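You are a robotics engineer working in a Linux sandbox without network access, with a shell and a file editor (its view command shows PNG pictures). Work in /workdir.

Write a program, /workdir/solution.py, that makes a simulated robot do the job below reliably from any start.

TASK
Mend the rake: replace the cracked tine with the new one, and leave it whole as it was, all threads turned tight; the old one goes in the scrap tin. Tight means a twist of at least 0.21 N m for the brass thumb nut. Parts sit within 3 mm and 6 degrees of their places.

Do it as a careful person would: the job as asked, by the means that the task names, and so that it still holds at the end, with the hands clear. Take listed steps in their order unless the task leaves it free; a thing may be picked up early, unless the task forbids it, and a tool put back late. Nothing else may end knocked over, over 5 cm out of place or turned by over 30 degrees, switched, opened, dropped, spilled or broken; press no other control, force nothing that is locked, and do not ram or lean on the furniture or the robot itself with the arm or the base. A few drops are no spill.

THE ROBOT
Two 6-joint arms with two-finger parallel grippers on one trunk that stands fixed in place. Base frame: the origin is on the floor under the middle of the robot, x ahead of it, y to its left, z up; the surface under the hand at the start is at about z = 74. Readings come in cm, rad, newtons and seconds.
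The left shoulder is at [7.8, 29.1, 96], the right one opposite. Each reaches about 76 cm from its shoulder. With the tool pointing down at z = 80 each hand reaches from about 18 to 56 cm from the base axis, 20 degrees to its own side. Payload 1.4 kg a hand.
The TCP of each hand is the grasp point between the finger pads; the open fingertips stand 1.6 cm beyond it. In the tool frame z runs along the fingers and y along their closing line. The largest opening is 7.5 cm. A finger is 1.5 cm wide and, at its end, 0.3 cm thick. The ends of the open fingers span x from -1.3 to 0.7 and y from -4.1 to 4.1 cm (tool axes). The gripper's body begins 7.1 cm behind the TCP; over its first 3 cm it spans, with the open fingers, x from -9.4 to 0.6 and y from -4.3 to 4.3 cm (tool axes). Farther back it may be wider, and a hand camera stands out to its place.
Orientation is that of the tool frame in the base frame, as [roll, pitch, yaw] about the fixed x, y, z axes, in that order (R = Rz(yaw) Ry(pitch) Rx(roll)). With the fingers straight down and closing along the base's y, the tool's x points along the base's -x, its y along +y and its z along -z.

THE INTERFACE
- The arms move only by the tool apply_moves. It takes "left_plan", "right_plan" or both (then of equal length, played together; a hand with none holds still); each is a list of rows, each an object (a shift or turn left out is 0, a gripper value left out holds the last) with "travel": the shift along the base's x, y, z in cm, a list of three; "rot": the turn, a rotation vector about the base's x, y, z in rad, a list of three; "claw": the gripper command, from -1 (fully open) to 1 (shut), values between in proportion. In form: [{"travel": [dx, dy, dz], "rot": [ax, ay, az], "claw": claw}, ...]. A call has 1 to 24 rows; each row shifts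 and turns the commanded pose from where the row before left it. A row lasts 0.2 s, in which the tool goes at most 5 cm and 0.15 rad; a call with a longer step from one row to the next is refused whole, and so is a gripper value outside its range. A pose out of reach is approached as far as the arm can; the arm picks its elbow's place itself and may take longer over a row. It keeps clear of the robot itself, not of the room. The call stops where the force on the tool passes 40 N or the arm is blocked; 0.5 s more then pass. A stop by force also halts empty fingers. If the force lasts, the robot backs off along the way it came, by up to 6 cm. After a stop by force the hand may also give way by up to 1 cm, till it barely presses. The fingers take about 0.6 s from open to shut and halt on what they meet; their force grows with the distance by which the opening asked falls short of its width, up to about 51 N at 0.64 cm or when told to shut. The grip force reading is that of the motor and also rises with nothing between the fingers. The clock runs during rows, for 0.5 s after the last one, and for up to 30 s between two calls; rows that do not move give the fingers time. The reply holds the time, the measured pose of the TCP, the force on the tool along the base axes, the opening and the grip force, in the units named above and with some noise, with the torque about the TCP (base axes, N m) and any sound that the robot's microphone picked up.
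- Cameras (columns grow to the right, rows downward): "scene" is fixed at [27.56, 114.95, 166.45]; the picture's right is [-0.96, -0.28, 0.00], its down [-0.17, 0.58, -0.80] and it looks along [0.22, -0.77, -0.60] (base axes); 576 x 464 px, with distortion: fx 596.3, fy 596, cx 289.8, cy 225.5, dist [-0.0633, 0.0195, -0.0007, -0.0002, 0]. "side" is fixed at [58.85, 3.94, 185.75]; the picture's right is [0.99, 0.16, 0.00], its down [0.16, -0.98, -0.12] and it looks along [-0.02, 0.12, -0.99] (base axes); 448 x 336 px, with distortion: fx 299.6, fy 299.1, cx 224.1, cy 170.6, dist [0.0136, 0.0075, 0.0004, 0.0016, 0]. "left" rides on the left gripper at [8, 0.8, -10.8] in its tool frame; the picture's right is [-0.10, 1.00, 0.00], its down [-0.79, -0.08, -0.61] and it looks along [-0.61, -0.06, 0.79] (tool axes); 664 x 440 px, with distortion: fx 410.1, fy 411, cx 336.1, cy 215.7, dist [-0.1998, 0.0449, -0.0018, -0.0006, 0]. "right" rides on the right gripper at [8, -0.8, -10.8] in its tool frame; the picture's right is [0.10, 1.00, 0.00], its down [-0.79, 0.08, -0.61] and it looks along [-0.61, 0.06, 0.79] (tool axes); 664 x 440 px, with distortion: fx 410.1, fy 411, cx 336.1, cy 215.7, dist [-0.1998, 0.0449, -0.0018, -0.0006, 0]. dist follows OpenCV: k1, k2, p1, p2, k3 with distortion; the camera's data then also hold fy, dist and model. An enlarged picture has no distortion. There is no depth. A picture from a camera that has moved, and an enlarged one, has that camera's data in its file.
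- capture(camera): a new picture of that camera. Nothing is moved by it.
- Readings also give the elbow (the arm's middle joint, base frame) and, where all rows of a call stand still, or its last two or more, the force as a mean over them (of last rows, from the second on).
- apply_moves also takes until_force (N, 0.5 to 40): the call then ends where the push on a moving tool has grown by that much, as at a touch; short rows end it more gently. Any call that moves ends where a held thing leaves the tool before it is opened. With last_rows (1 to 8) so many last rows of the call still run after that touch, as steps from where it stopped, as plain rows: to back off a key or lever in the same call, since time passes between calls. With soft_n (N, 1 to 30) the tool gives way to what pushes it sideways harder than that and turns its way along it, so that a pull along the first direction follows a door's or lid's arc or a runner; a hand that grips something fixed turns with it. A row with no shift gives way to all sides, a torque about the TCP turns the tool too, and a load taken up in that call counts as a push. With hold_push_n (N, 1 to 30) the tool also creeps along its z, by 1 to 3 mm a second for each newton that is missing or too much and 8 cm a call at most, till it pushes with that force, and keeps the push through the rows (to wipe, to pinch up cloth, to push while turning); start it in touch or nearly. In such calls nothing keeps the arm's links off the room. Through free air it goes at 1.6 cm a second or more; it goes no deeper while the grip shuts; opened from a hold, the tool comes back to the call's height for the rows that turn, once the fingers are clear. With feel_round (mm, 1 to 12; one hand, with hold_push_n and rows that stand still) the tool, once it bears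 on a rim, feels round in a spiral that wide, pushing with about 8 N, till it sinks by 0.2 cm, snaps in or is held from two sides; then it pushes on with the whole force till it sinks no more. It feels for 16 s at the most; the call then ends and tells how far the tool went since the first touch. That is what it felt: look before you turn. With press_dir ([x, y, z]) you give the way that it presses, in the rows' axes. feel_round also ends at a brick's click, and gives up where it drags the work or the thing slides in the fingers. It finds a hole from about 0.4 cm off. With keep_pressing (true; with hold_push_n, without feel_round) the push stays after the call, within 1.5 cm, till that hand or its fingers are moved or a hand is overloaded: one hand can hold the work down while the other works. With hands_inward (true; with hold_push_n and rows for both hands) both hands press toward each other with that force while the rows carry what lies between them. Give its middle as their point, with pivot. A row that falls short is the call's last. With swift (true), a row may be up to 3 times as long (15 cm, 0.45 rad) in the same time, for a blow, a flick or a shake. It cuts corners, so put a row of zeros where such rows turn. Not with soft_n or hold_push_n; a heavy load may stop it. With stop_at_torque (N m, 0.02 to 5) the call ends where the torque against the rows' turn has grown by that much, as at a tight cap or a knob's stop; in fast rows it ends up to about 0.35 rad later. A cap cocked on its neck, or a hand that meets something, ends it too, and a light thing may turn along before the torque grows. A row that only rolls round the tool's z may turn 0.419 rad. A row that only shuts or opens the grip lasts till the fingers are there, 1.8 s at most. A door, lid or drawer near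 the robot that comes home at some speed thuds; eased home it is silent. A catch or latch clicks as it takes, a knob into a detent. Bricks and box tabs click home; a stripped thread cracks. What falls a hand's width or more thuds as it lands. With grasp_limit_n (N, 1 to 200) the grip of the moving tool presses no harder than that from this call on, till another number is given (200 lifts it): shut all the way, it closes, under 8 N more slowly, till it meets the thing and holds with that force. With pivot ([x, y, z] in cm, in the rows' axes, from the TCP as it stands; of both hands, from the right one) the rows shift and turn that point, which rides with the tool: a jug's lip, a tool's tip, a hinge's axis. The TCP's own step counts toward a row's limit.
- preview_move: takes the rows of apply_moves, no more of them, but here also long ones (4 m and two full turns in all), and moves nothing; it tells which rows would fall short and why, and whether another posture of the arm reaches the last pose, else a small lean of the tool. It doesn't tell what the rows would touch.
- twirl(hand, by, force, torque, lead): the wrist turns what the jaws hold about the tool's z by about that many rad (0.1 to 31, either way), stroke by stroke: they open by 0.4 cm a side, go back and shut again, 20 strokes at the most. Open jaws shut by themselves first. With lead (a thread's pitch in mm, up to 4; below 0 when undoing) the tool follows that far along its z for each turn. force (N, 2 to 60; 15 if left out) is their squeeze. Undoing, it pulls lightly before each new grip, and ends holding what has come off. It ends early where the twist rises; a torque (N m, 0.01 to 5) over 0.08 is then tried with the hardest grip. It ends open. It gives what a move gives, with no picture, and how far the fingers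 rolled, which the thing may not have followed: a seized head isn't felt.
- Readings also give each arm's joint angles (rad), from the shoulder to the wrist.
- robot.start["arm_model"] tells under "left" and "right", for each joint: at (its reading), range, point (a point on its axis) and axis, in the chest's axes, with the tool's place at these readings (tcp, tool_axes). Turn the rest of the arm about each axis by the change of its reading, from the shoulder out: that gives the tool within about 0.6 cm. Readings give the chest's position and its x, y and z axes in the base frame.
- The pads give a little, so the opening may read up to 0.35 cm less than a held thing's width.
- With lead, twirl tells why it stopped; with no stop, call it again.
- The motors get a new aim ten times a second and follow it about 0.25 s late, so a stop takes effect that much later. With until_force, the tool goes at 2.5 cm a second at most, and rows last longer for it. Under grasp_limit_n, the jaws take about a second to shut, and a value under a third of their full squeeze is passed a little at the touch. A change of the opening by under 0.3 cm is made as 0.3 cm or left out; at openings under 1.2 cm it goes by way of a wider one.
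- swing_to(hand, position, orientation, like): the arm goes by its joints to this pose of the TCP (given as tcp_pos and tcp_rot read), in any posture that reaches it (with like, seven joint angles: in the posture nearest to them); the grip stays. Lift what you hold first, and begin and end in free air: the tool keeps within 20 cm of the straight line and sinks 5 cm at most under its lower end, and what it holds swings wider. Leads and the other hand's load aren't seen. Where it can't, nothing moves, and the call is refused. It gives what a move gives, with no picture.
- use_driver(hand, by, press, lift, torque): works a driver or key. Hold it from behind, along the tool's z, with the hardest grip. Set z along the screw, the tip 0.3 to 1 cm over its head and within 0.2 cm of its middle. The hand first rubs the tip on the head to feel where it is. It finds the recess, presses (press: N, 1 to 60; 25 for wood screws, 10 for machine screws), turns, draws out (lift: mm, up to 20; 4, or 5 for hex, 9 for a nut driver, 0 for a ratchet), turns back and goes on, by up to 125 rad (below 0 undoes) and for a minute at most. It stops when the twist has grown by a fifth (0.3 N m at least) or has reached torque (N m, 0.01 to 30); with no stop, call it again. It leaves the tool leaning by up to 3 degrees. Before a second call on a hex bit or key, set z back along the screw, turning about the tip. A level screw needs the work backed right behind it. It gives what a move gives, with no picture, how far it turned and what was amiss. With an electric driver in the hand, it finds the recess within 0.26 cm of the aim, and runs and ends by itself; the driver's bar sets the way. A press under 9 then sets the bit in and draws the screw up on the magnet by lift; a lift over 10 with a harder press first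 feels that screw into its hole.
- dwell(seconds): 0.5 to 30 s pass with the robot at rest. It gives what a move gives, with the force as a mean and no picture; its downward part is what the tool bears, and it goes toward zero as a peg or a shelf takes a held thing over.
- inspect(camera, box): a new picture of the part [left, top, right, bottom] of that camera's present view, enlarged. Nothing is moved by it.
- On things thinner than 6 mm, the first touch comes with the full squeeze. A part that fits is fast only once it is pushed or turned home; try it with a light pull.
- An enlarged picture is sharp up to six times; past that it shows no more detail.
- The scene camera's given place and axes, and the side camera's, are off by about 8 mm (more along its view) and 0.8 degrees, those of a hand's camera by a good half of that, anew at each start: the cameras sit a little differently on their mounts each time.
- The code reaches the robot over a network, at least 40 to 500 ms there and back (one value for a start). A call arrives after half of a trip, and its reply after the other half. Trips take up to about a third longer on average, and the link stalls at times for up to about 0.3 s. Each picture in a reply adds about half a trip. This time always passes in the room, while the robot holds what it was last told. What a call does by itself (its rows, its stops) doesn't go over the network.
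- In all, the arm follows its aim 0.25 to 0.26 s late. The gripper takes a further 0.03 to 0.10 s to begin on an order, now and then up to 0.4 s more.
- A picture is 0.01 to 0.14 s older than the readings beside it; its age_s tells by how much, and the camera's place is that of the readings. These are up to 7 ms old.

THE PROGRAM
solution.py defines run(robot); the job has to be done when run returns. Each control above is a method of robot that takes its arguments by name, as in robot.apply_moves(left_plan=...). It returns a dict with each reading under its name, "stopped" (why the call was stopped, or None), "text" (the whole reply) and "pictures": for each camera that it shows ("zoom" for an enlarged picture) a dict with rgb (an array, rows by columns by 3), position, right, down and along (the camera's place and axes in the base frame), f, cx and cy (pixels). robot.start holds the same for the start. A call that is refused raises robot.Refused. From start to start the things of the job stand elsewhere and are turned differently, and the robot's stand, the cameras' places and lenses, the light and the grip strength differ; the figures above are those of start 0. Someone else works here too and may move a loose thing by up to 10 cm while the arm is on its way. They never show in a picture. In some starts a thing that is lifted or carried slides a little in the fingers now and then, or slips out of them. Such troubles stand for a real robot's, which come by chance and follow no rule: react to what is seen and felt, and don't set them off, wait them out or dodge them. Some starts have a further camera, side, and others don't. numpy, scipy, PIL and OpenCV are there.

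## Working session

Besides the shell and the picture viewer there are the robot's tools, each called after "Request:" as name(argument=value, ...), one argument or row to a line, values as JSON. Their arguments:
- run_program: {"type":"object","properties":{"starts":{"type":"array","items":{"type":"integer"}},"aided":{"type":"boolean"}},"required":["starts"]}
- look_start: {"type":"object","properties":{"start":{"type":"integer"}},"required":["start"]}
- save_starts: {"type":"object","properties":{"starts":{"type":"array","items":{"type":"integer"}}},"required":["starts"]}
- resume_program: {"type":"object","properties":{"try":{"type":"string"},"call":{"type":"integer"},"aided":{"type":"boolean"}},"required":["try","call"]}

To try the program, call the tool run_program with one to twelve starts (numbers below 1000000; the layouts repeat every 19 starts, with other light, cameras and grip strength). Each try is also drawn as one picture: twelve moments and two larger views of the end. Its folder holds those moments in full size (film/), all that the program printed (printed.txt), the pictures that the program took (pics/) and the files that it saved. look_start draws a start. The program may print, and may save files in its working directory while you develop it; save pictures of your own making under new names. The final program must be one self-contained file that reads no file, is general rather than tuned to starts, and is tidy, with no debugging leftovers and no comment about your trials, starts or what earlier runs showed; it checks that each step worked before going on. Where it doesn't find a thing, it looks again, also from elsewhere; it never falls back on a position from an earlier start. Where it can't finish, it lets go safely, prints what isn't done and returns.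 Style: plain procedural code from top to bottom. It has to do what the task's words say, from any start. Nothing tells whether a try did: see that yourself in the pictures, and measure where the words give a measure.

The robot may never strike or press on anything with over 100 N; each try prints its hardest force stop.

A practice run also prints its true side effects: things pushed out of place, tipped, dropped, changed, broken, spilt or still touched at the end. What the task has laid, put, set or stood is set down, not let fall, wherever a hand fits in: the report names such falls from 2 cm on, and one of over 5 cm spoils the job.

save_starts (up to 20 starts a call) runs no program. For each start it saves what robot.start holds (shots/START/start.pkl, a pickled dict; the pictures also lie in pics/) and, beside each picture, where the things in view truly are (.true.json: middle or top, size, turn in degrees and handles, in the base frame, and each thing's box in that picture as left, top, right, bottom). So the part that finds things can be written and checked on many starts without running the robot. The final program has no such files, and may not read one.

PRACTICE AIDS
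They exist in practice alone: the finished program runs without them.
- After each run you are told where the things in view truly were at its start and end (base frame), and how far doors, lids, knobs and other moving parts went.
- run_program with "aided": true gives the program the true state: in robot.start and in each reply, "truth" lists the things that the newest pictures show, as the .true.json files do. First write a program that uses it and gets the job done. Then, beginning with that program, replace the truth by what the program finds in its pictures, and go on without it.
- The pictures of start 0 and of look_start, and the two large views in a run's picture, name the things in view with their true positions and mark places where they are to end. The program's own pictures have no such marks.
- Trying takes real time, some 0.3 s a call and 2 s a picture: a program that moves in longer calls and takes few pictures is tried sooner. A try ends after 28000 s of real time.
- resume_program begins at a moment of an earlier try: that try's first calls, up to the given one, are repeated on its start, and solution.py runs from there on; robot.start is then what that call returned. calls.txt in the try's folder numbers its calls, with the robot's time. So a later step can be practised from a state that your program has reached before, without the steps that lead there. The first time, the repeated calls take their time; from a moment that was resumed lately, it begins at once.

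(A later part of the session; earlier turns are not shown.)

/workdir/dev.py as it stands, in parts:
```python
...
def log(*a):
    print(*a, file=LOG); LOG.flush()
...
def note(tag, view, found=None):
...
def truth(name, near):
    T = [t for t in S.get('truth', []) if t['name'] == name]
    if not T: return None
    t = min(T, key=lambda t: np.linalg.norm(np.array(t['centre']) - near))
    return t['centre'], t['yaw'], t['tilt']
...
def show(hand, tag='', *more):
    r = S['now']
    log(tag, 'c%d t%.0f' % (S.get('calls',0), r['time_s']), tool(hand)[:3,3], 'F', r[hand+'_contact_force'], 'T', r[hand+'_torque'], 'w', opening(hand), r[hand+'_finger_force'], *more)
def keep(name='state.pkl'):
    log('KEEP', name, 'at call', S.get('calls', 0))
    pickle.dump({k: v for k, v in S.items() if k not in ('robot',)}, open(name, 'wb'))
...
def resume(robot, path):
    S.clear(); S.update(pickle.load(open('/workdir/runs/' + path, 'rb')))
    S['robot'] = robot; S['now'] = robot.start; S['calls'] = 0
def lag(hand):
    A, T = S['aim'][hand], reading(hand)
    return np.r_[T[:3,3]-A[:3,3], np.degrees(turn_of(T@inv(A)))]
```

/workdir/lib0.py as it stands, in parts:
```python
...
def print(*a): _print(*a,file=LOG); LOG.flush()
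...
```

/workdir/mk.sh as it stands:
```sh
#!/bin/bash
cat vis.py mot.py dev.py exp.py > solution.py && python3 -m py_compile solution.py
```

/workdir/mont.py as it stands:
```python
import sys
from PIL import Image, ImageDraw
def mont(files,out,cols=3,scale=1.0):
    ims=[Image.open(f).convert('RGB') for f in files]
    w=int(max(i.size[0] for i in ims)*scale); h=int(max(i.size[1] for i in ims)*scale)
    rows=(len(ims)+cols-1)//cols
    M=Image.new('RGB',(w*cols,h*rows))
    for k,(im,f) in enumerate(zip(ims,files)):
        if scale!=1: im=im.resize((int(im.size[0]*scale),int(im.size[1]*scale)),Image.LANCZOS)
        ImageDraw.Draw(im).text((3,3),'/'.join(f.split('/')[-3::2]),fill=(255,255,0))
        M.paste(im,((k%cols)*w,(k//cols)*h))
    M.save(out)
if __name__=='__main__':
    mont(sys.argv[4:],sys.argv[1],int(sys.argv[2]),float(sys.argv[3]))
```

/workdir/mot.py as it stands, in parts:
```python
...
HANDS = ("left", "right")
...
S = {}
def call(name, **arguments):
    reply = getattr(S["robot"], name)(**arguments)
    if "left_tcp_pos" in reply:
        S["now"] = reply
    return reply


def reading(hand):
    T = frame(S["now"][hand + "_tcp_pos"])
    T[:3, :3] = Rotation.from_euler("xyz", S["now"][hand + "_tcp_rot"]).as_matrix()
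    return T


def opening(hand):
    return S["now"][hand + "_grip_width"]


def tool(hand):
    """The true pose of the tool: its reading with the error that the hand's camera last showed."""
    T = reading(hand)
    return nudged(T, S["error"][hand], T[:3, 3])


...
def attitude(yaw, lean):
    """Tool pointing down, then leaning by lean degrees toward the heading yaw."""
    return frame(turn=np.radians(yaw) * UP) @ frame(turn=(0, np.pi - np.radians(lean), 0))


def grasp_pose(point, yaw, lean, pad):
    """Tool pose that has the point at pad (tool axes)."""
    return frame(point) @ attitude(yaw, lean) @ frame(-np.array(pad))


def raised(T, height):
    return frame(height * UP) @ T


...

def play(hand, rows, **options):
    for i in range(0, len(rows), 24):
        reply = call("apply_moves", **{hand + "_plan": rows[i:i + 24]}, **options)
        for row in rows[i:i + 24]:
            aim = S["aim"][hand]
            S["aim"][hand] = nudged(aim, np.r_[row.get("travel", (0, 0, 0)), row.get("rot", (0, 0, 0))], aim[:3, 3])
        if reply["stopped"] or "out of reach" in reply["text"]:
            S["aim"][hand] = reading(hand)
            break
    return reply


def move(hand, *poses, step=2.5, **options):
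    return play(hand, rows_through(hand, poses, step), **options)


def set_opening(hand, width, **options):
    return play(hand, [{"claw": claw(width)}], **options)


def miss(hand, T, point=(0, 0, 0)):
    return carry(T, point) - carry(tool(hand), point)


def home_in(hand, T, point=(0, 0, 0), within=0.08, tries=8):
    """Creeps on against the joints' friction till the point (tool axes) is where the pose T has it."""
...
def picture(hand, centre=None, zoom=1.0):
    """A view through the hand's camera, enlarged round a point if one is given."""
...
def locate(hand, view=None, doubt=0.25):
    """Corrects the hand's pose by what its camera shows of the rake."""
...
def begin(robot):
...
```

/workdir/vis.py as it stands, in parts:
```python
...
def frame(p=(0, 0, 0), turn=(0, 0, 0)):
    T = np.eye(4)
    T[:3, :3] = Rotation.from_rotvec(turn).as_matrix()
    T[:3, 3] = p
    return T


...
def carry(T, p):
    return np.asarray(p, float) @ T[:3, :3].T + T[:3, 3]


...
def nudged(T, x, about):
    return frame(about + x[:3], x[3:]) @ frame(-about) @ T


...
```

Request:
resume_program(
  try="011_start0",
  call=197,
  aided=true,
)

```text
start 0: the program ran to its end; ended at 571 s after 76 calls; force stops 0; side effects: rake keeper is still touched; picture: runs/012_start0/film.png
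truly, at the start (base frame, cm): tine middle [49.5, 10.6, 79.8], turned -90.0 degrees; tine middle [49.5, 7.8, 79.8], turned -90.0 degrees; tine middle [49.5, 5.0, 79.8], turned -90.0 degrees; tine middle [40.9, -12.8, 78.8], turned -108.0 degrees; tine middle [49.5, -0.6, 79.8], turned -90.0 degrees; keeper bar middle [49.5, 5.0, 77.9], turned -90.0 degrees; brass thumb nut middle [49.5, 15.0, 79.1], turned -90.0 degrees; brass thumb nut middle [49.5, -5.0, 79.1], turned -90.0 degrees; cracked tine middle [49.5, 2.2, 79.8], turned -90.0 degrees; rake scrap top [58.5, -21.0, 74.4], turned -90.0 degrees; tine block middle [38.7, -19.9, 75.0], turned -108.0 degrees; bar rest middle [48.5, 35.0, 74.7], turned -90.0 degrees; scrap tin middle [58.5, -21.0, 75.5], turned -90.0 degrees
truly, at the end (base frame, cm): tine middle [49.5, 10.7, 79.9], turned -89.0 degrees; tine middle [49.5, 7.9, 79.9], turned -89.0 degrees; tine middle [49.5, 5.1, 79.9], turned -89.0 degrees; tine middle [40.9, -12.8, 78.8], turned -108.0 degrees; tine middle [49.5, -0.5, 79.9], turned -89.0 degrees; keeper bar middle [49.5, 5.5, 83.7], turned -90.0 degrees; brass thumb nut middle [42.3, 15.1, 74.8], turned -156.0 degrees; brass thumb nut middle [42.4, -5.2, 74.8], turned -147.0 degrees; cracked tine middle [49.5, 2.3, 79.9], turned -89.0 degrees; rake scrap top [58.5, -21.0, 74.4], turned -90.0 degrees; tine block middle [38.7, -19.9, 75.0], turned -108.0 degrees; scrap tin middle [58.5, -21.0, 75.5], turned -90.0 degrees; bar rest middle [48.5, 35.0, 74.7], turned -90.0 degrees; leaflet middle [81.3, 35.6, 87.3], turned -102.0 degrees
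```

```bash
cd /workdir && cut -c1-250 runs/012_start0/log.txt; cd runs/012_start0; python3 ../../mont.py ../../v/a.jpg 3 0.66 n002* n008* n011* n012* n013* n015* n018* n023* n024*
```

```text
left lag [ 0.18 -0.18 -0.88 -0.06 -0.4  -0.18]
right lag [ 0.12  0.13 -0.78  0.04 -0.13  0.26]
lag [-0.17 -0.23 -0.82  0.1   0.02  0.48]
  [1 locate] share 0.90 n 184 x [-0.08  0.06  0.08] [-0.2 -1.5 -0.6]
lag [ 1.03 -0.18  0.33 -1.83 -2.48  0.68]
  [2 locate] share 0.81 n 123 x [-0.06  0.03  0.23] [ 0.   1.7 -0.4]
  [3 locate] share 0.79 n 120 x [-0.    0.02  0.01] [0.  0.1 0. ]
  [4 locate] share 0.83 n 152 x [ 0.   -0.03  0.16] [ 0. -0. -0.]
z 6.0 c19 t520 [49.58  5.71 84.81] F [3.5, 0.5, -0.2] T [0.0, 0.1, 0.03] w 4.98 0.1 [-0.08 -0.32  0.17] [ 0.37  0.83 -1.38  1.18 -0.26  0.84]
  [5 locate] share 0.92 n 157 x [0.   0.04 0.  ] [0.1 0.  0.1]
z 4.0 c23 t524 [49.51  5.42 83.09] F [0.8, 0.7, -0.2] T [0.02, -0.01, 0.02] w 4.98 0.1 [-0.01 -0.02 -0.11] [-0.    0.22 -0.81  0.08 -0.1   0.24]
  [6 locate] share 0.88 n 149 x [0.04 0.05 0.04] [ 0.  -0.1  0.2]
z 3.0 c28 t529 [49.57  5.32 82.07] F [-0.8, 0.0, -0.5] T [0.02, -0.01, -0.01] w 4.98 0.0 [-0.07  0.07 -0.09] [-0.01  0.13 -1.11  0.07  0.1   0.04]
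  [7 locate] share 0.90 n 139 x [-0.02 -0.   -0.05] [0.  0.1 0. ]
z 2.0 c33 t534 [49.49  5.39 80.92] F [-1.7, 1.7, 0.0] T [-0.02, 0.01, 0.02] w 4.98 0.0 [0.01 0.   0.06] [-0.01  0.14 -0.66 -0.17 -0.3   0.09]
  [8 locate] share 0.86 n 126 x [-0.02 -0.07 -0.03] [ 0.  -0.2 -0. ]
z 1.5 c37 t538 [49.49  5.39 80.53] F [2.2, -0.9, -0.1] T [-0.05, -0.01, -0.02] w 4.98 0.0 [ 0.01 -0.   -0.05] [-0.06  0.13 -1.15  0.15  0.35  0.16]
  [9 locate] share 0.86 n 120 x [-0.01 -0.09 -0.02] [-0.  -0.1  0.1]
z 1.0 c42 t543 [49.5   5.43 80.13] F [-2.3, 1.2, 0.2] T [0.01, -0.01, -0.02] w 4.98 0.1 [ 0.   -0.04 -0.15] [-0.05  0.2  -1.03 -0.03  0.03  0.01]
  [10 locate] share 0.86 n 116 x [-0.01  0.01  0.05] [-0.  0.  0.]
z 0.5 c47 t548 [49.59  5.31 79.89] F [-2.7, 2.3, -0.1] T [-0.01, -0.03, -0.04] w 4.98 0.1 [-0.09  0.08 -0.41] [-0.07  0.27 -0.79 -0.14 -0.02 -0.07]
  [11 locate] share 0.88 n 115 x [-0.02 -0.01 -0.05] [ 0.   0.1 -0. ]
z 0.0 c52 t554 [49.47  5.44 79.12] F [-2.7, 0.5, -0.4] T [-0.05, 0.01, 0.0] w 4.98 0.0 [ 0.03 -0.05 -0.13] [-0.02  0.27 -0.59 -0.12 -0.31  0.02]
grip c54 t555 [49.5   5.41 79.14] F [2.0, -1.2, 1.3] T [0.05, -0.01, -0.01] w 3.15 50.9 [ 0.01  0.24 -0.57 -0.17 -0.31  0.19]
up c57 t557 [49.46  5.42 79.17] F [-0.4, 0.6, -2.3] T [-0.02, -0.05, -0.03] w 3.15 51.3 [-0.03  0.25 -1.34 -0.07 -0.09  0.18] ([49.5, 4.9, 77.9], -90.0, 0) [79.8, 79.8, 79.8, 78.8, 79.8, 79.8]
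up c59 t558 [49.35  5.45 79.74] F [0.6, -0.2, -2.5] T [-0.03, 0.0, 0.0] w 3.15 51.4 [-0.14  0.28 -1.57  0.09  0.35 -0.08] ([49.4, 5.0, 78.5], -90.0, 1) [79.8, 79.8, 79.8, 78.8, 79.8, 79.8]
up c61 t560 [49.36  5.44 80.3 ] F [1.8, -0.4, -3.4] T [0.0, -0.03, -0.04] w 3.15 50.8 [-0.13  0.27 -1.81  0.31  0.58 -0.04] ([49.4, 5.0, 79.0], -90.0, 1) [79.8, 79.8, 79.8, 78.8, 79.8, 79.8]
up c63 t561 [49.39  5.47 81.15] F [1.4, -0.7, -2.6] T [0.01, -0.06, 0.01] w 3.15 51.2 [-0.1   0.3  -1.76  0.36  0.69 -0.13] ([49.4, 5.0, 79.9], -90.0, 1) [79.8, 79.8, 79.8, 78.8, 79.8, 79.8]
up c65 t563 [49.21  5.61 81.83] F [1.8, -0.9, -2.6] T [0.0, -0.03, 0.04] w 3.15 50.8 [-0.28  0.44 -1.88  0.69  1.08  0.09] ([49.2, 5.1, 80.5], -90.0, 2) [79.9, 79.9, 79.9, 78.8, 79.9, 79.9]
up c67 t564 [49.15  5.57 82.55] F [0.6, 0.8, -1.2] T [0.04, 0.04, 0.02] w 3.15 51.8 [-0.34  0.4  -1.96  0.69  1.19  0.06] ([49.2, 5.1, 81.2], -90.0, 2) [79.9, 79.9, 79.9, 78.8, 79.9, 79.9]
up c69 t566 [49.09  5.59 83.26] F [0.5, 0.9, -2.5] T [0.06, 0.01, 0.01] w 3.15 50.5 [-0.4   0.42 -2.05  0.74  1.36  0.01] ([49.1, 5.1, 81.9], -90.0, 2) [79.9, 79.9, 79.9, 78.8, 79.9, 79.9]
up c71 t567 [49.21  5.56 84.39] F [-0.4, 0.4, -2.1] T [0.01, -0.04, 0.0] w 3.15 51.3 [-0.28  0.39 -1.72  0.69  1.14  0.08] ([49.2, 5.1, 83.1], -90.0, 2) [79.9, 79.9, 79.9, 78.8, 79.9, 79.9]
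up c73 t569 [49.3   5.71 84.71] F [0.2, 0.1, -3.5] T [-0.01, -0.01, 0.04] w 3.15 51.1 [-0.19  0.54 -2.2   1.27  1.    0.13] ([49.3, 5.2, 83.3], -90.0, 2) [79.9, 79.9, 79.9, 78.8, 79.9, 79.9]
up c75 t570 [49.47  5.95 85.05] F [-2.1, 2.4, -4.8] T [0.02, 0.02, 0.06] w 3.15 51.0 [-0.02  0.78 -2.66  1.91  0.81  0.26] ([49.5, 5.5, 83.7], -90.0, 2) [79.9, 79.9, 79.9, 78.8, 79.9, 79.9]
KEEP state.pkl at call 76
```

View /workdir/v/a.jpg

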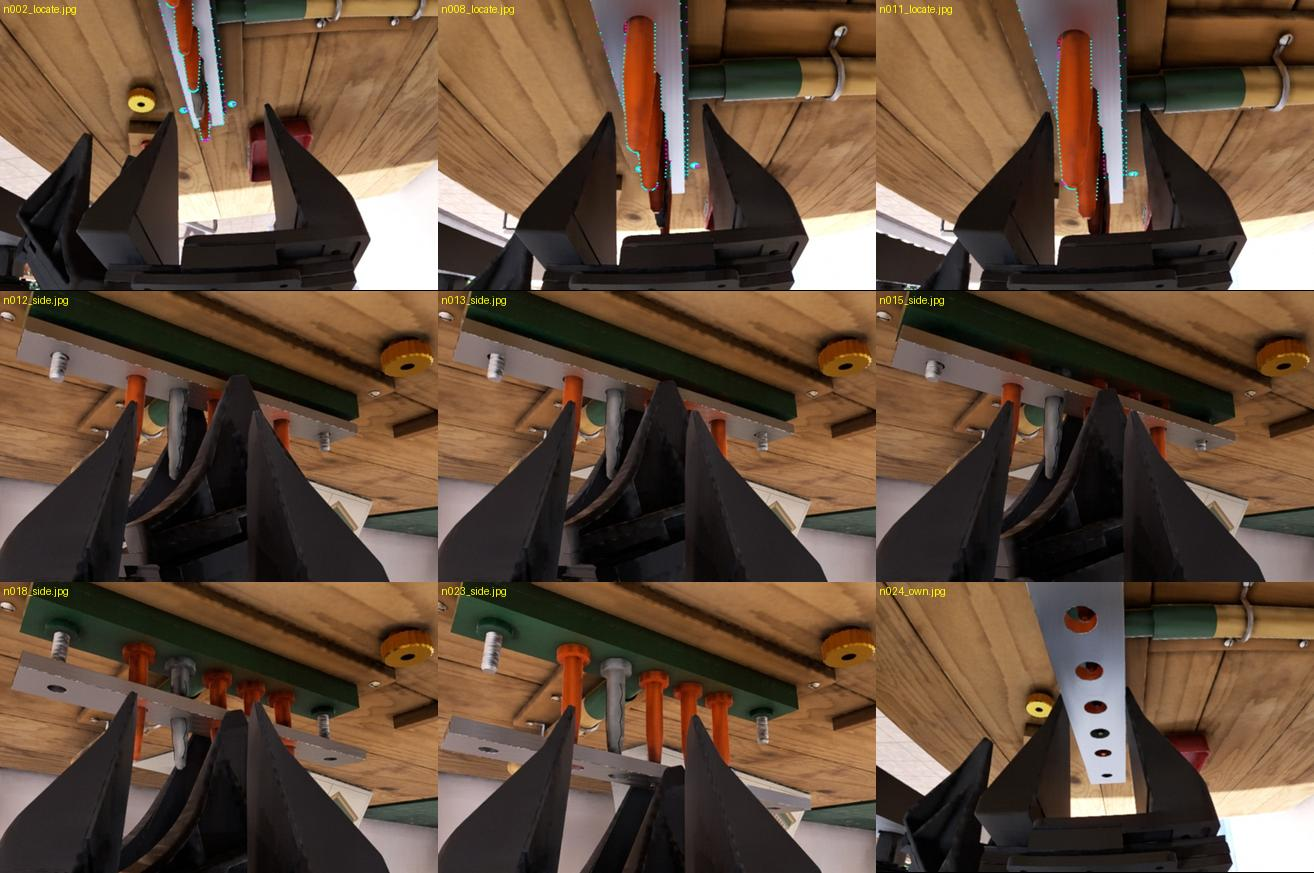

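```bash
cd /workdir
cat > exp.py <<'EOF'

def run(robot):
    begin(robot)
    hand='right'
    move(hand,frame((35,-20,90))@attitude(0,20))
    for d in (0.0025,0.004,0.006,0.014,0.016,0.04,0.06):
        l0=lag(hand); n=int(2/d/24)+1
        for i in range(min(n,12)): play(hand,[{'travel':[0.5*(-1)**j,d,0]} for j in range(24)])
        log('travel',d,'total',d*24*min(n,12),lag(hand)-l0)
        move(hand,frame((35,-20,90))@attitude(0,20))
    for d in (0.0004,0.0006,0.0014,0.004,0.006):
        l0=lag(hand); n=min(int(0.3/d/24)+1,8)
        for i in range(n): play(hand,[{'travel':[0.5*(-1)**j,0,0],'rot':[0,0,d]} for j in range(24)])
        log('rot',d,'total',np.degrees(d*24*n),lag(hand)-l0)
        move(hand,frame((35,-20,90))@attitude(0,20))
EOF
./mk.sh
```

```text
(no output)
```

Request:
run_program(
  starts=[0],
  aided=true,
)

```text
start 0: the program ran to its end; ended at 471 s after 97 calls; force stops 0; side effects: none; picture: runs/013_start0/film.png
truly, at the start (base frame, cm): tine middle [49.5, 10.6, 79.8], turned -90.0 degrees; tine middle [49.5, 7.8, 79.8], turned -90.0 degrees; tine middle [49.5, 5.0, 79.8], turned -90.0 degrees; tine middle [40.9, -12.8, 78.8], turned -108.0 degrees; tine middle [49.5, -0.6, 79.8], turned -90.0 degrees; keeper bar middle [49.5, 5.0, 77.9], turned -90.0 degrees; brass thumb nut middle [49.5, 15.0, 79.1], turned -90.0 degrees; brass thumb nut middle [49.5, -5.0, 79.1], turned -90.0 degrees; cracked tine middle [49.5, 2.2, 79.8], turned -90.0 degrees; rake scrap top [58.5, -21.0, 74.4], turned -90.0 degrees; tine block middle [38.7, -19.9, 75.0], turned -108.0 degrees; bar rest middle [48.5, 35.0, 74.7], turned -90.0 degrees; scrap tin middle [58.5, -21.0, 75.5], turned -90.0 degrees
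truly, at the end (base frame, cm): tine middle [49.5, 10.6, 79.8], turned -90.0 degrees; tine middle [49.5, 7.8, 79.8], turned -90.0 degrees; tine middle [49.5, 5.0, 79.8], turned -90.0 degrees; tine middle [40.9, -12.8, 78.8], turned -108.0 degrees; tine middle [49.5, -0.6, 79.8], turned -90.0 degrees; keeper bar middle [49.5, 5.0, 77.9], turned -90.0 degrees; brass thumb nut middle [49.5, 15.0, 79.1], turned -90.0 degrees; brass thumb nut middle [49.5, -5.0, 79.1], turned -90.0 degrees; cracked tine middle [49.5, 2.2, 79.8], turned -90.0 degrees; rake scrap top [58.5, -21.0, 74.4], turned -90.0 degrees; tine block middle [38.7, -19.9, 75.0], turned -108.0 degrees; scrap tin middle [58.5, -21.0, 75.5], turned -90.0 degrees; bar rest middle [48.5, 35.0, 74.7], turned -90.0 degrees
```

```bash
cd /workdir && cut -c1-250 runs/013_start0/log.txt
```

```text
travel 0.0025 total 0.72 [ 0.14 -0.71  0.13 -0.   -0.17  0.11]
travel 0.004 total 1.1520000000000001 [ 0.14 -1.29  0.08 -0.   -0.11  0.07]
travel 0.006 total 1.7280000000000002 [ 0.04  1.05 -0.14  0.28  0.11  0.23]
travel 0.014 total 2.016 [ 0.16 -0.61  0.05  0.39 -0.11  0.21]
travel 0.016 total 2.3040000000000003 [ 0.17  0.46 -0.16  0.28  0.06  0.16]
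travel 0.04 total 2.88 [ 0.11 -0.05  0.11  0.39 -0.23  0.07]
travel 0.06 total 2.88 [ 0.17  0.02 -0.09  0.49 -0.17  0.24]
rot 0.0004 total 4.400315866604723 [ 0.17 -0.09 -0.03  0.1  -0.13 -0.57]
rot 0.0006 total 6.600473799907084 [ 0.08 -0.04 -0.03  0.09  0.35 -1.22]
rot 0.0014 total 15.401105533116528 [ 0.06  0.19  0.02 -0.38  0.1  -0.35]
rot 0.004 total 22.001579333023614 [ 0.17  0.02  0.13 -0.15 -0.01 -0.14]
rot 0.006 total 24.751776749651565 [ 0.2   0.19 -0.05 -0.51 -0.25 -0.8 ]
```

```bash
cd /workdir
python3 mont.py v/a.jpg 4 0.62 shots/{1,2,4,6,7,9,11,12,13,15,16,17}/pics/*scene.png; ls shots/1/pics; python3 - <<'EOF'
import json,glob
for s in range(19):
    f=glob.glob(f'/workdir/shots/{s}/pics/*scene*true.json')[0]; t=json.load(open(f))
    if s==0: print(t if isinstance(t,dict) else t[-3:])
EOF
```

```text
000_left.json
000_left.png
000_left.true.json
000_right.json
000_right.png
000_right.true.json
000_scene.json
000_scene.png
000_scene.true.json
000_side.json
000_side.png
000_side.true.json
{'time_s': 0.0, 'things': [{'name': 'tine', 'centre': [49.5, 10.6, 79.8], 'size': [1.9, 1.9, 8.0], 'yaw': -90.0, 'tilt': 0, 'foot_top_z': [75.8, 83.8], 'box': [324, 237, 330, 257]}, {'name': 'tine', 'centre': [49.5, 7.8, 79.8], 'size': [1.9, 1.9, 8.0], 'yaw': -90.0, 'tilt': 0, 'foot_top_z': [75.8, 83.8], 'box': [328, 230, 333, 250]}, {'name': 'tine', 'centre': [49.5, 5.0, 79.8], 'size': [1.9, 1.9, 8.0], 'yaw': -90.0, 'tilt': 0, 'foot_top_z': [75.8, 83.8], 'box': [331, 223, 335, 243]}, {'name': 'tine', 'centre': [40.9, -12.8, 78.8], 'size': [1.9, 1.9, 8.0], 'yaw': -108.0, 'tilt': 0, 'foot_top_z': [74.8, 82.8], 'box': [376, 192, 382, 216]}, {'name': 'tine', 'centre': [49.5, -0.6, 79.8], 'size': [1.9, 1.9, 8.0], 'yaw': -90.0, 'tilt': 0, 'foot_top_z': [75.8, 83.8], 'box': [336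, 210, 340, 230]}, {'name': 'keeper bar', 'centre': [49.5, 5.0, 77.9], 'size': [24.0, 3.2, 0.8], 'yaw': -90.0, 'tilt': 0, 'foot_top_z': [77.5, 78.3], 'box': [313, 214, 349, 277]}, {'name': 'brass thumb nut', 'centre': [49.5, 15.0, 79.1], 'size': [3.0, 3.0, 1.7], 'yaw': -90.0, 'tilt': 0, 'foot_top_z': [78.3, 80.0], 'box': [316, 258, 329, 270]}, {'name': 'brass thumb nut', 'centre': [49.5, -5.0, 79.1], 'size': [3.0, 3.0, 1.7], 'yaw': -90.0, 'tilt': 0, 'foot_top_z': [78.3, 80.0], 'box': [335, 209, 347, 220]}, {'name': 'cracked tine', 'centre': [49.5, 2.2, 79.8], 'size': [1.9, 1.9, 8.0], 'yaw': -90.0, 'tilt': 0, 'foot_top_z': [75.8, 83.8], 'box': [334, 216, 338, 236]}, {'name': 'rake scrap', 'top': [58.5, -21.0, 74.4], 'size': [14.4, 7.9], 'yaw': -90.0}, {'name': 'tine block', 'centre': [38.7, -19.9, 75.0], 'size': [19.6, 5.0, 2.0], 'yaw': -108.0, 'tilt': 0, 'foot_top_z': [74.0, 76.0], 'box': [366, 189, 407, 227]}, {'name': 'bar rest', 'centre': [48.5, 35.0, 74.7], 'size': [15.2, 6.0, 1.4], 'yaw': -90.0, 'tilt': 0, 'foot_top_z': [74.0, 75.4], 'box': [278, 312, 326, 376]}, {'name': 'scrap tin', 'centre': [58.5, -21.0, 75.5], 'size': [15.0, 8.5, 3.0], 'yaw': -90.0, 'tilt': 0, 'foot_top_z': [74.0, 77.0], 'box': [301, 169, 342, 208]}]}
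```

View /workdir/v/a.jpg

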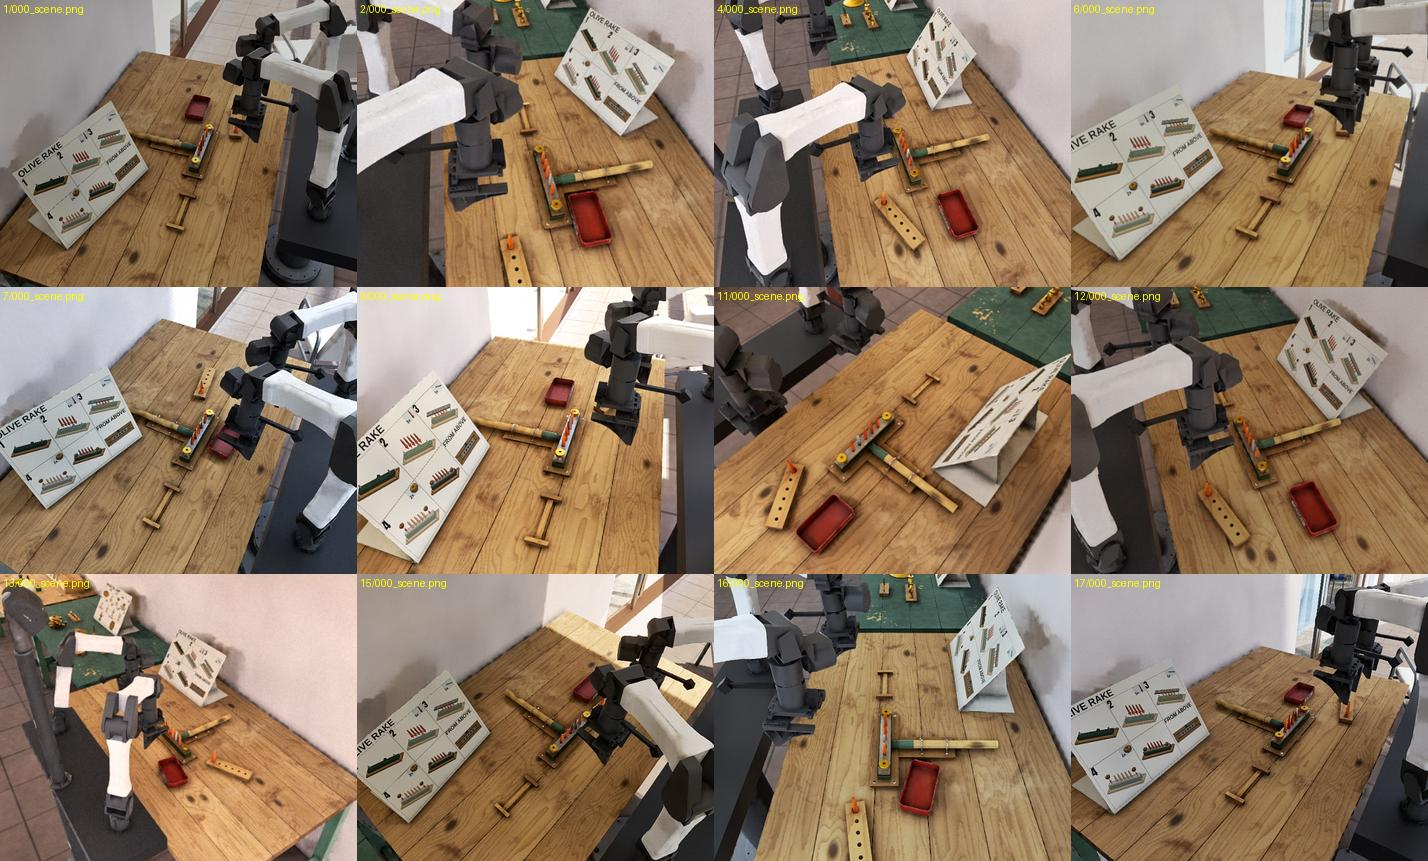

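```bash
cd /workdir && python3 - <<'EOF'
s=open('mot.py').read()
a=s.index('def play'); b=s.index('def move')
s=s[:a]+'''def rounded(rows):
    """The rows in the robot's own steps, so that the commanded pose can be followed exactly."""
    steps = np.array([[*row.get("travel", (0, 0, 0)), *row.get("rot", (0, 0, 0))] for row in rows], float)
    grain = np.repeat([0.01, 0.001], 3)
    steps = np.diff((steps.cumsum(0) / grain).round() * grain, axis=0, prepend=0).round(3)
    return [dict(row, travel=step[:3].tolist(), rot=step[3:].tolist()) for row, step in zip(rows, steps)]


def play(hand, rows, **options):
    rows = rounded(rows)
    for i in range(0, len(rows), 24):
        reply = call("apply_moves", **{hand + "_plan": rows[i:i + 24]}, **options)
        for row in rows[i:i + 24]:
            S["aim"][hand] = nudged(S["aim"][hand], np.r_[row["travel"], row["rot"]], S["aim"][hand][:3, 3])
        if reply["stopped"] or "out of reach" in reply["text"]:
            S["aim"][hand] = reading(hand)
            break
    return reply


'''+s[b:]
open('mot.py','w').write(s)
s=open('dev.py').read()
s+='''SHOTS=[]
def shot(tag, hand, centre=None, zoom=1.0):
    v = picture(hand, centre, zoom); note(tag, v)
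    SHOTS.append(dict(tag=tag, hand=hand, tool=tool(hand), width=opening(hand), truth=S.get('truth'), view={k: v[k] for k in ('T','f','c','dist','rgb')}))
    pickle.dump(SHOTS, open('shots.pkl','wb'))
    return v
def truths(name):
    return [(t['centre'], t['yaw'], t['tilt']) for t in S.get('truth', []) if t['name'].endswith(name)]
'''
open('dev.py','w').write(s)
EOF
cat > exp.py <<'EOF'

def run(robot):
    resume(robot,'011_start0/state.pkl')
    for h in HANDS: S['aim'][h][2,3]-=0.8
    hand='left'; c=carry(S['rake'],(0,0,3.9)); pad=(0,0,1.15)
    G=grasp_pose(c,-90,20,pad)
    set_opening(hand,5.0)
    move(hand,raised(G,10),raised(G,7)); log('lag',lag(hand)); locate(hand,doubt=0.5); locate(hand); home_in(hand,raised(G,7),pad,0.15)
    move(hand,raised(G,2),step=1); locate(hand); home_in(hand,raised(G,2),pad,0.15)
    move(hand,G,step=0.6);home_in(hand,G,pad,0.12); show(hand,'at',miss(hand,G,pad),lag(hand))
    set_opening(hand,0,grasp_limit_n=200); show(hand,'grip',lag(hand)); shot('bar0',hand)
    for k in range(5):
        play(hand,[{'travel':[0,0,0.5]}]*4+[{}]); shot('bar',hand)
        show(hand,'up',lag(hand),truth('keeper bar',c),truths('tine'))
    S['bar on']=False
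    B=grasp_pose((40,33,78),-90,15,pad)
    move(hand,raised(B,8),B); shot('bar',hand); show(hand,'park',lag(hand),truth('keeper bar',c))
    hand='right'; t=carry(S['rake'],(0,-2.8,7.3)); pad=(-0.3,0,0.6)
    move(hand,grasp_pose(t+[-4,0,6],15,30,pad)); locate(hand,doubt=0.5); locate(hand)
    shot('head',hand); shot('stud',hand,carry(S['rake'],(0,-10,4)),5); shot('tine',hand,t,2.5)
    G=grasp_pose(t,5,50,pad); back=G@frame((0,0,-4))
    set_opening(hand,2.2); move(hand,back); locate(hand); home_in(hand,back,pad); move(hand,G,step=0.7); locate(hand); home_in(hand,G,pad)
    show(hand,'at',miss(hand,G,pad),lag(hand)); shot('old0',hand)
    set_opening(hand,0,grasp_limit_n=200); show(hand,'grip',lag(hand),truths('cracked tine')); shot('old1',hand); locate(hand)
    for k in range(5):
        play(hand,[{'travel':[0,0,0.4]}]*2+[{}]); shot('old',hand)
        show(hand,'up',lag(hand),truths('cracked tine'))
    shot('peg',hand,carry(S['rake'],(0,-2.8,4)),3.5)
    keep()
EOF
./mk.sh
```

```text
(no output)
```

Request:
resume_program(
  try="011_start0",
  call=197,
  aided=true,
)

```text
start 0: the program ran to its end; ended at 571 s after 69 calls; force stops 2, the hardest at 55 N; side effects: rake tine3 is still touched; rake tine old is still touched; picture: runs/014_start0/film.png
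truly, at the start (base frame, cm): tine middle [49.5, 10.6, 79.8], turned -90.0 degrees; tine middle [49.5, 7.8, 79.8], turned -90.0 degrees; tine middle [49.5, 5.0, 79.8], turned -90.0 degrees; tine middle [40.9, -12.8, 78.8], turned -108.0 degrees; tine middle [49.5, -0.6, 79.8], turned -90.0 degrees; keeper bar middle [49.5, 5.0, 77.9], turned -90.0 degrees; brass thumb nut middle [49.5, 15.0, 79.1], turned -90.0 degrees; brass thumb nut middle [49.5, -5.0, 79.1], turned -90.0 degrees; cracked tine middle [49.5, 2.2, 79.8], turned -90.0 degrees; rake scrap top [58.5, -21.0, 74.4], turned -90.0 degrees; tine block middle [38.7, -19.9, 75.0], turned -108.0 degrees; bar rest middle [48.5, 35.0, 74.7], turned -90.0 degrees; scrap tin middle [58.5, -21.0, 75.5], turned -90.0 degrees
truly, at the end (base frame, cm): tine middle [40.1, 3.4, 74.7], turned -55.0 degrees; tine middle [35.7, 5.0, 74.7], turned 64.0 degrees; tine middle [46.3, 12.5, 81.7], turned -109.0 degrees; tine middle [40.9, -12.8, 78.8], turned -108.0 degrees; tine middle [49.5, -0.6, 79.8], turned -88.0 degrees; keeper bar middle [46.5, 12.0, 79.8], turned -47.0 degrees; brass thumb nut middle [42.2, 15.1, 74.8], turned -158.0 degrees; brass thumb nut middle [42.4, -5.2, 74.8], turned -147.0 degrees; cracked tine middle [49.7, 1.6, 80.1], turned -105.0 degrees; rake scrap top [58.5, -21.0, 74.4], turned -90.0 degrees; bar rest middle [48.5, 35.0, 74.7], turned -90.0 degrees; tine block middle [38.7, -19.9, 75.0], turned -108.0 degrees; scrap tin middle [58.5, -21.0, 75.5], turned -90.0 degrees; leaflet middle [81.3, 35.6, 87.3], turned -102.0 degrees
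```

```bash
cd /workdir && cut -c1-330 runs/014_start0/log.txt; cd runs/014_start0; python3 ../../mont.py ../../v/a.jpg 3 0.75 n010* n013* n014* n015* n018* n019* n021* n025* n026*
```

```text
lag [ 0.13  0.12  0.47  0.08 -0.7   0.51]
  [1 locate] share 0.75 n 120 x [-0.06 -0.04  0.2 ] [-0.1  1.8 -0.3]
  [2 locate] share 0.74 n 117 x [0.04 0.04 0.05] [0. 0. 0.]
  [3 locate] share 0.87 n 145 x [0.03 0.09 0.18] [ 0.1 -0.2  0.3]
at c13 t512 [49.49  5.4  79.01] F [-2.9, 0.1, -0.1] T [-0.04, -0.02, -0.03] w 4.98 0.1 [ 0.01 -0.01 -0.03] [-0.09 -0.11  0.06 -0.21 -0.09  0.05]
grip c14 t513 [49.5   5.42 79.01] F [-9.4, 4.1, 0.5] T [-0.04, -0.03, 0.01] w 3.15 50.7 [-0.08 -0.09  0.06 -0.09 -0.03 -0.03]
up c17 t515 [49.32  5.43 79.79] F [9.3, -4.9, -2.9] T [0.02, -0.03, 0.02] w 3.15 51.4 [-0.26 -0.08 -1.16  0.17  0.58 -0.17] ([49.4, 5.1, 78.6], -90.0, 1) [([49.5, 10.6, 79.8], -90.0, 0), ([49.5, 7.8, 79.8], -90.0, 0), ([49.5, 5.0, 79.8], -90.0, 0), ([40.9, -12.8, 78.8], -108.0, 0), ([49.5, -0.6, 79.8], -90.0, 0), ([49.5, 2.2, 79
up c19 t517 [49.17  5.75 81.77] F [-0.9, 0.5, -2.8] T [0.0, 0.01, 0.03] w 3.15 51.1 [-0.41  0.24 -1.18  0.54  1.25 -0.03] ([49.2, 5.3, 80.6], -90.0, 2) [([49.3, 10.8, 79.9], -89.0, 5), ([49.3, 8.0, 79.9], -90.0, 5), ([49.3, 5.2, 79.9], -90.0, 5), ([40.9, -12.8, 78.8], -108.0, 0), ([49.3, -0.4, 79.9], -90.0, 5), ([49.3, 2.4, 79.9
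   call 20 apply_moves stopped: stopped in row 5 (left hand): the held thing left the tool; the commanded pose is now the measured one ['stopped in row 5 (left hand): the held thing left the tool; the commanded pose is now the measured one']
up c21 t520 [49.23  5.71 83.76] F [0.4, -0.4, 1.0] T [0.02, -0.01, 0.01] w 0.68 50.8 [ 0.  0.  0. -0.  0. -0.] ([49.4, 5.0, 77.9], -90.0, 2) [([49.5, 10.6, 79.8], -89.0, 0), ([49.5, 7.8, 79.8], -91.0, 0), ([49.4, 5.0, 79.9], -91.0, 2), ([40.9, -12.8, 78.8], -108.0, 0), ([49.5, -0.6, 79.8], -90.0, 0), ([49.5, 2.2, 79.8], -91.0, 0
up c23 t521 [49.14  5.74 84.97] F [0.6, -0.2, -1.0] T [-0.01, -0.05, -0.02] w 0.46 51.1 [-0.09  0.03 -0.79  0.2   0.66 -0.15] ([49.4, 5.0, 78.0], -90.0, 3) [([49.5, 10.6, 79.8], -89.0, 0), ([49.5, 7.8, 79.8], -91.0, 0), ([49.3, 5.0, 79.9], -90.0, 3), ([40.9, -12.8, 78.8], -108.0, 0), ([49.5, -0.6, 79.8], -90.0, 0), ([49.5, 2.2, 
up c25 t523 [49.11  5.77 86.72] F [0.6, -0.5, -3.3] T [-0.04, 0.0, 0.02] w 0.46 51.2 [-0.12  0.06 -1.04  0.31  0.78 -0.07] ([49.4, 5.1, 79.7], -90.0, 3) [([49.4, 10.6, 79.8], -89.0, 0), ([49.4, 7.8, 79.8], -91.0, 0), ([49.3, 5.0, 81.6], -90.0, 3), ([40.9, -12.8, 78.8], -108.0, 0), ([49.4, -0.6, 79.8], -90.0, 0), ([49.4, 2.2, 79.
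   call 26 apply_moves stopped: stopped in row 10 (left hand): the force on the tool passed its limit at 40 N (the readings are from after the stop); the commanded pose is now the measured one ['stops so far: 1, the hardest at 40 N', 'stopped in row 10 (left hand): the force on the tool passed its limit at 40 N (the readings are
park c27 t526 [45.62 11.97 87.45] F [-7.4, -1.6, -0.8] T [0.39, -0.17, 0.07] w 0.42 51.3 [ 0.  0.  0. -0.  0. -0.] ([45.6, 7.0, 82.5], -88.0, 37)
   call 28 apply_moves stopped: None ['stops so far: 1, the hardest at 40 N']
  [11 locate] share 0.39 n 103 x [-0.2   0.23  0.32] [-0.3 -0.5 -0.6]
  [12 locate] share 0.38 n 99 x [-0.12  0.21  0.3 ] [-0.2 -0.3 -0.5]
   call 34 apply_moves stopped: None ['stops so far: 1, the hardest at 40 N']
   call 35 apply_moves stopped: None ['stops so far: 1, the hardest at 40 N']
  [16 locate] share 0.39 n 113 x [ 0.05 -0.17  0.37] [-0.6 -0.5 -1.4]
   call 37 apply_moves stopped: None ['stops so far: 1, the hardest at 40 N']
   call 38 apply_moves stopped: None ['stops so far: 1, the hardest at 40 N']
   call 39 apply_moves stopped: None ['stops so far: 1, the hardest at 40 N']
   call 40 apply_moves stopped: None ['stops so far: 1, the hardest at 40 N']
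   call 41 apply_moves stopped: None ['stops so far: 1, the hardest at 40 N']
   call 42 apply_moves stopped: None ['stops so far: 1, the hardest at 40 N']
   call 43 apply_moves stopped: None ['stops so far: 1, the hardest at 40 N']
   call 44 apply_moves stopped: None ['stops so far: 1, the hardest at 40 N']
   call 45 apply_moves stopped: stopped in row 5 (right hand): the force on the tool passed its limit at 55 N (the readings are from after the stop); the commanded pose is now the measured one ['stops so far: 2, the hardest at 55 N', 'stopped in row 5 (right hand): the force on the tool passed its limit at 55 N (the readings are
  [17 locate] share 0.42 n 144 x [-0.1  -0.04  0.54] [-0.5 -0.4 -1.5]
   call 47 apply_moves stopped: None ['stops so far: 2, the hardest at 55 N']
   call 48 apply_moves stopped: None ['stops so far: 2, the hardest at 55 N']
   call 49 apply_moves stopped: None ['stops so far: 2, the hardest at 55 N']
   call 50 apply_moves stopped: None ['stops so far: 2, the hardest at 55 N']
   call 51 apply_moves stopped: None ['stops so far: 2, the hardest at 55 N']
   call 52 apply_moves stopped: None ['stops so far: 2, the hardest at 55 N']
   call 53 apply_moves stopped: None ['stops so far: 2, the hardest at 55 N']
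   call 54 apply_moves stopped: None ['stops so far: 2, the hardest at 55 N']
at c54 t562 [48.97  3.68 81.67] F [-1.7, 2.4, 2.3] T [0.0, 0.0, 0.02] w 2.66 0.1 [-0.12 -1.55 -0.21] [ 0.07  2.05  1.42  3.71 -1.72  2.39]
   call 56 apply_moves stopped: None ['stops so far: 2, the hardest at 55 N']
grip c56 t563 [49.2   2.45 81.21] F [-0.5, 0.3, 1.2] T [0.03, 0.06, 0.02] w 0.0 40.1 [ 0.3   0.82  0.96  1.74 -1.31  0.68] [([50.0, 1.7, 80.0], -106.0, 11)]
  [20 locate] share 0.38 n 133 x [-0.15 -0.1   0.49] [-0.6 -0.4 -1.4]
   call 59 apply_moves stopped: None ['stops so far: 2, the hardest at 55 N']
up c60 t565 [49.17  2.44 81.31] F [-0.4, 0.7, -1.3] T [0.02, -0.09, 0.01] w 0.0 39.5 [ 0.27  0.81  0.26  1.71 -0.97  0.67] [([49.9, 1.7, 80.0], -105.0, 10)]
   call 61 apply_moves stopped: None ['stops so far: 2, the hardest at 55 N']
up c62 t566 [48.91  2.39 81.49] F [0.3, 2.0, -2.7] T [0.04, -0.07, -0.04] w 0.0 39.1 [ 0.01  0.76 -0.36  1.35 -0.13  0.77] [([49.8, 1.7, 80.0], -105.0, 9)]
   call 63 apply_moves stopped: None ['stops so far: 2, the hardest at 55 N']
up c64 t568 [48.65  2.19 82.12] F [0.8, 1.5, -1.3] T [0.05, 0.02, 0.08] w 0.0 38.9 [-0.25  0.56 -0.53  0.87  0.52  0.91] [([49.7, 1.6, 80.1], -105.0, 10)]
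   call 65 apply_moves stopped: None ['stops so far: 2, the hardest at 55 N']
up c66 t569 [48.68  2.04 82.9 ] F [-0.4, 1.6, -1.7] T [0.09, 0.03, 0.11] w 0.0 39.9 [-0.22  0.41 -0.55  0.67  0.61  0.75] [([49.7, 1.6, 80.1], -106.0, 11)]
   call 67 apply_moves stopped: None ['stops so far: 2, the hardest at 55 N']
up c68 t570 [48.77  1.91 83.76] F [0.1, 0.6, -1.3] T [0.11, -0.02, 0.01] w 0.0 39.3 [-0.13  0.28 -0.49  0.43  0.36  0.51] [([49.7, 1.6, 80.1], -105.0, 11)]
KEEP state.pkl at call 69
```

View /workdir/v/a.jpg

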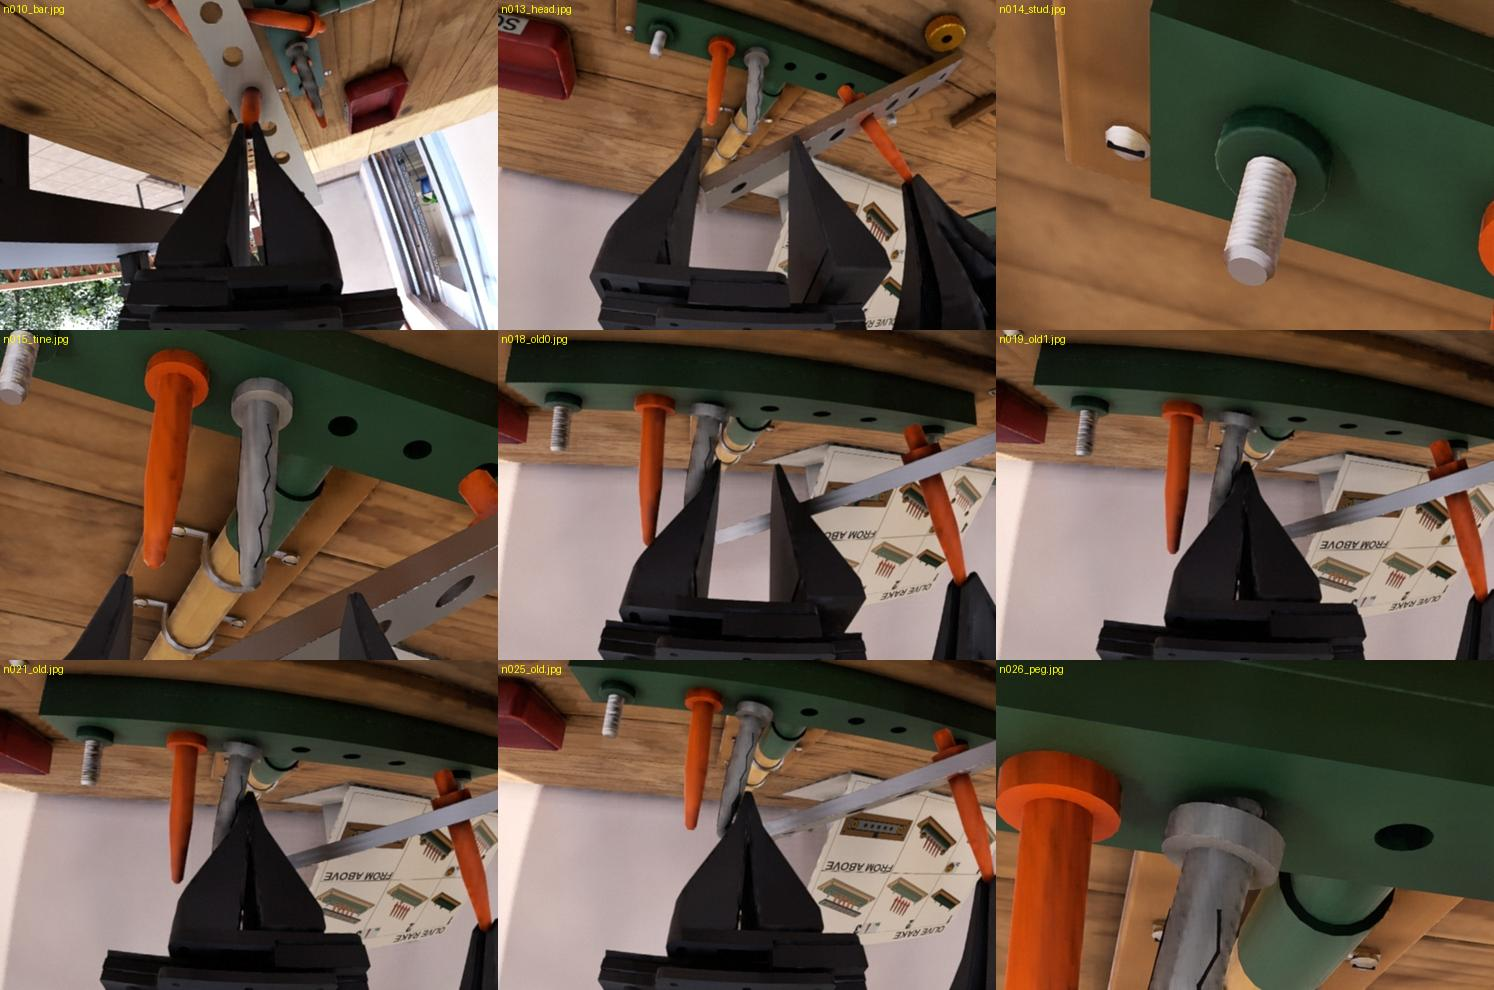

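```bash
cd /workdir && cd runs/014_start0; python3 ../../mont.py ../../v/a.jpg 2 1 n004* n005* n006* n007*; sed -n 1,30p calls.txt | tail -16
```

```text
15 16.3 s apply_moves
16 17.6 s apply_moves
17 21.6 s apply_moves
18 21.8 s capture
19 25.8 s apply_moves
20 27.0 s apply_moves
21 30.9 s apply_moves
22 34.9 s apply_moves
23 38.9 s apply_moves
24 42.8 s apply_moves
25 46.8 s apply_moves
26 51.7 s apply_moves
27 55.7 s apply_moves
28 55.9 s capture
29 60.5 s apply_moves
30 64.4 s apply_moves
```

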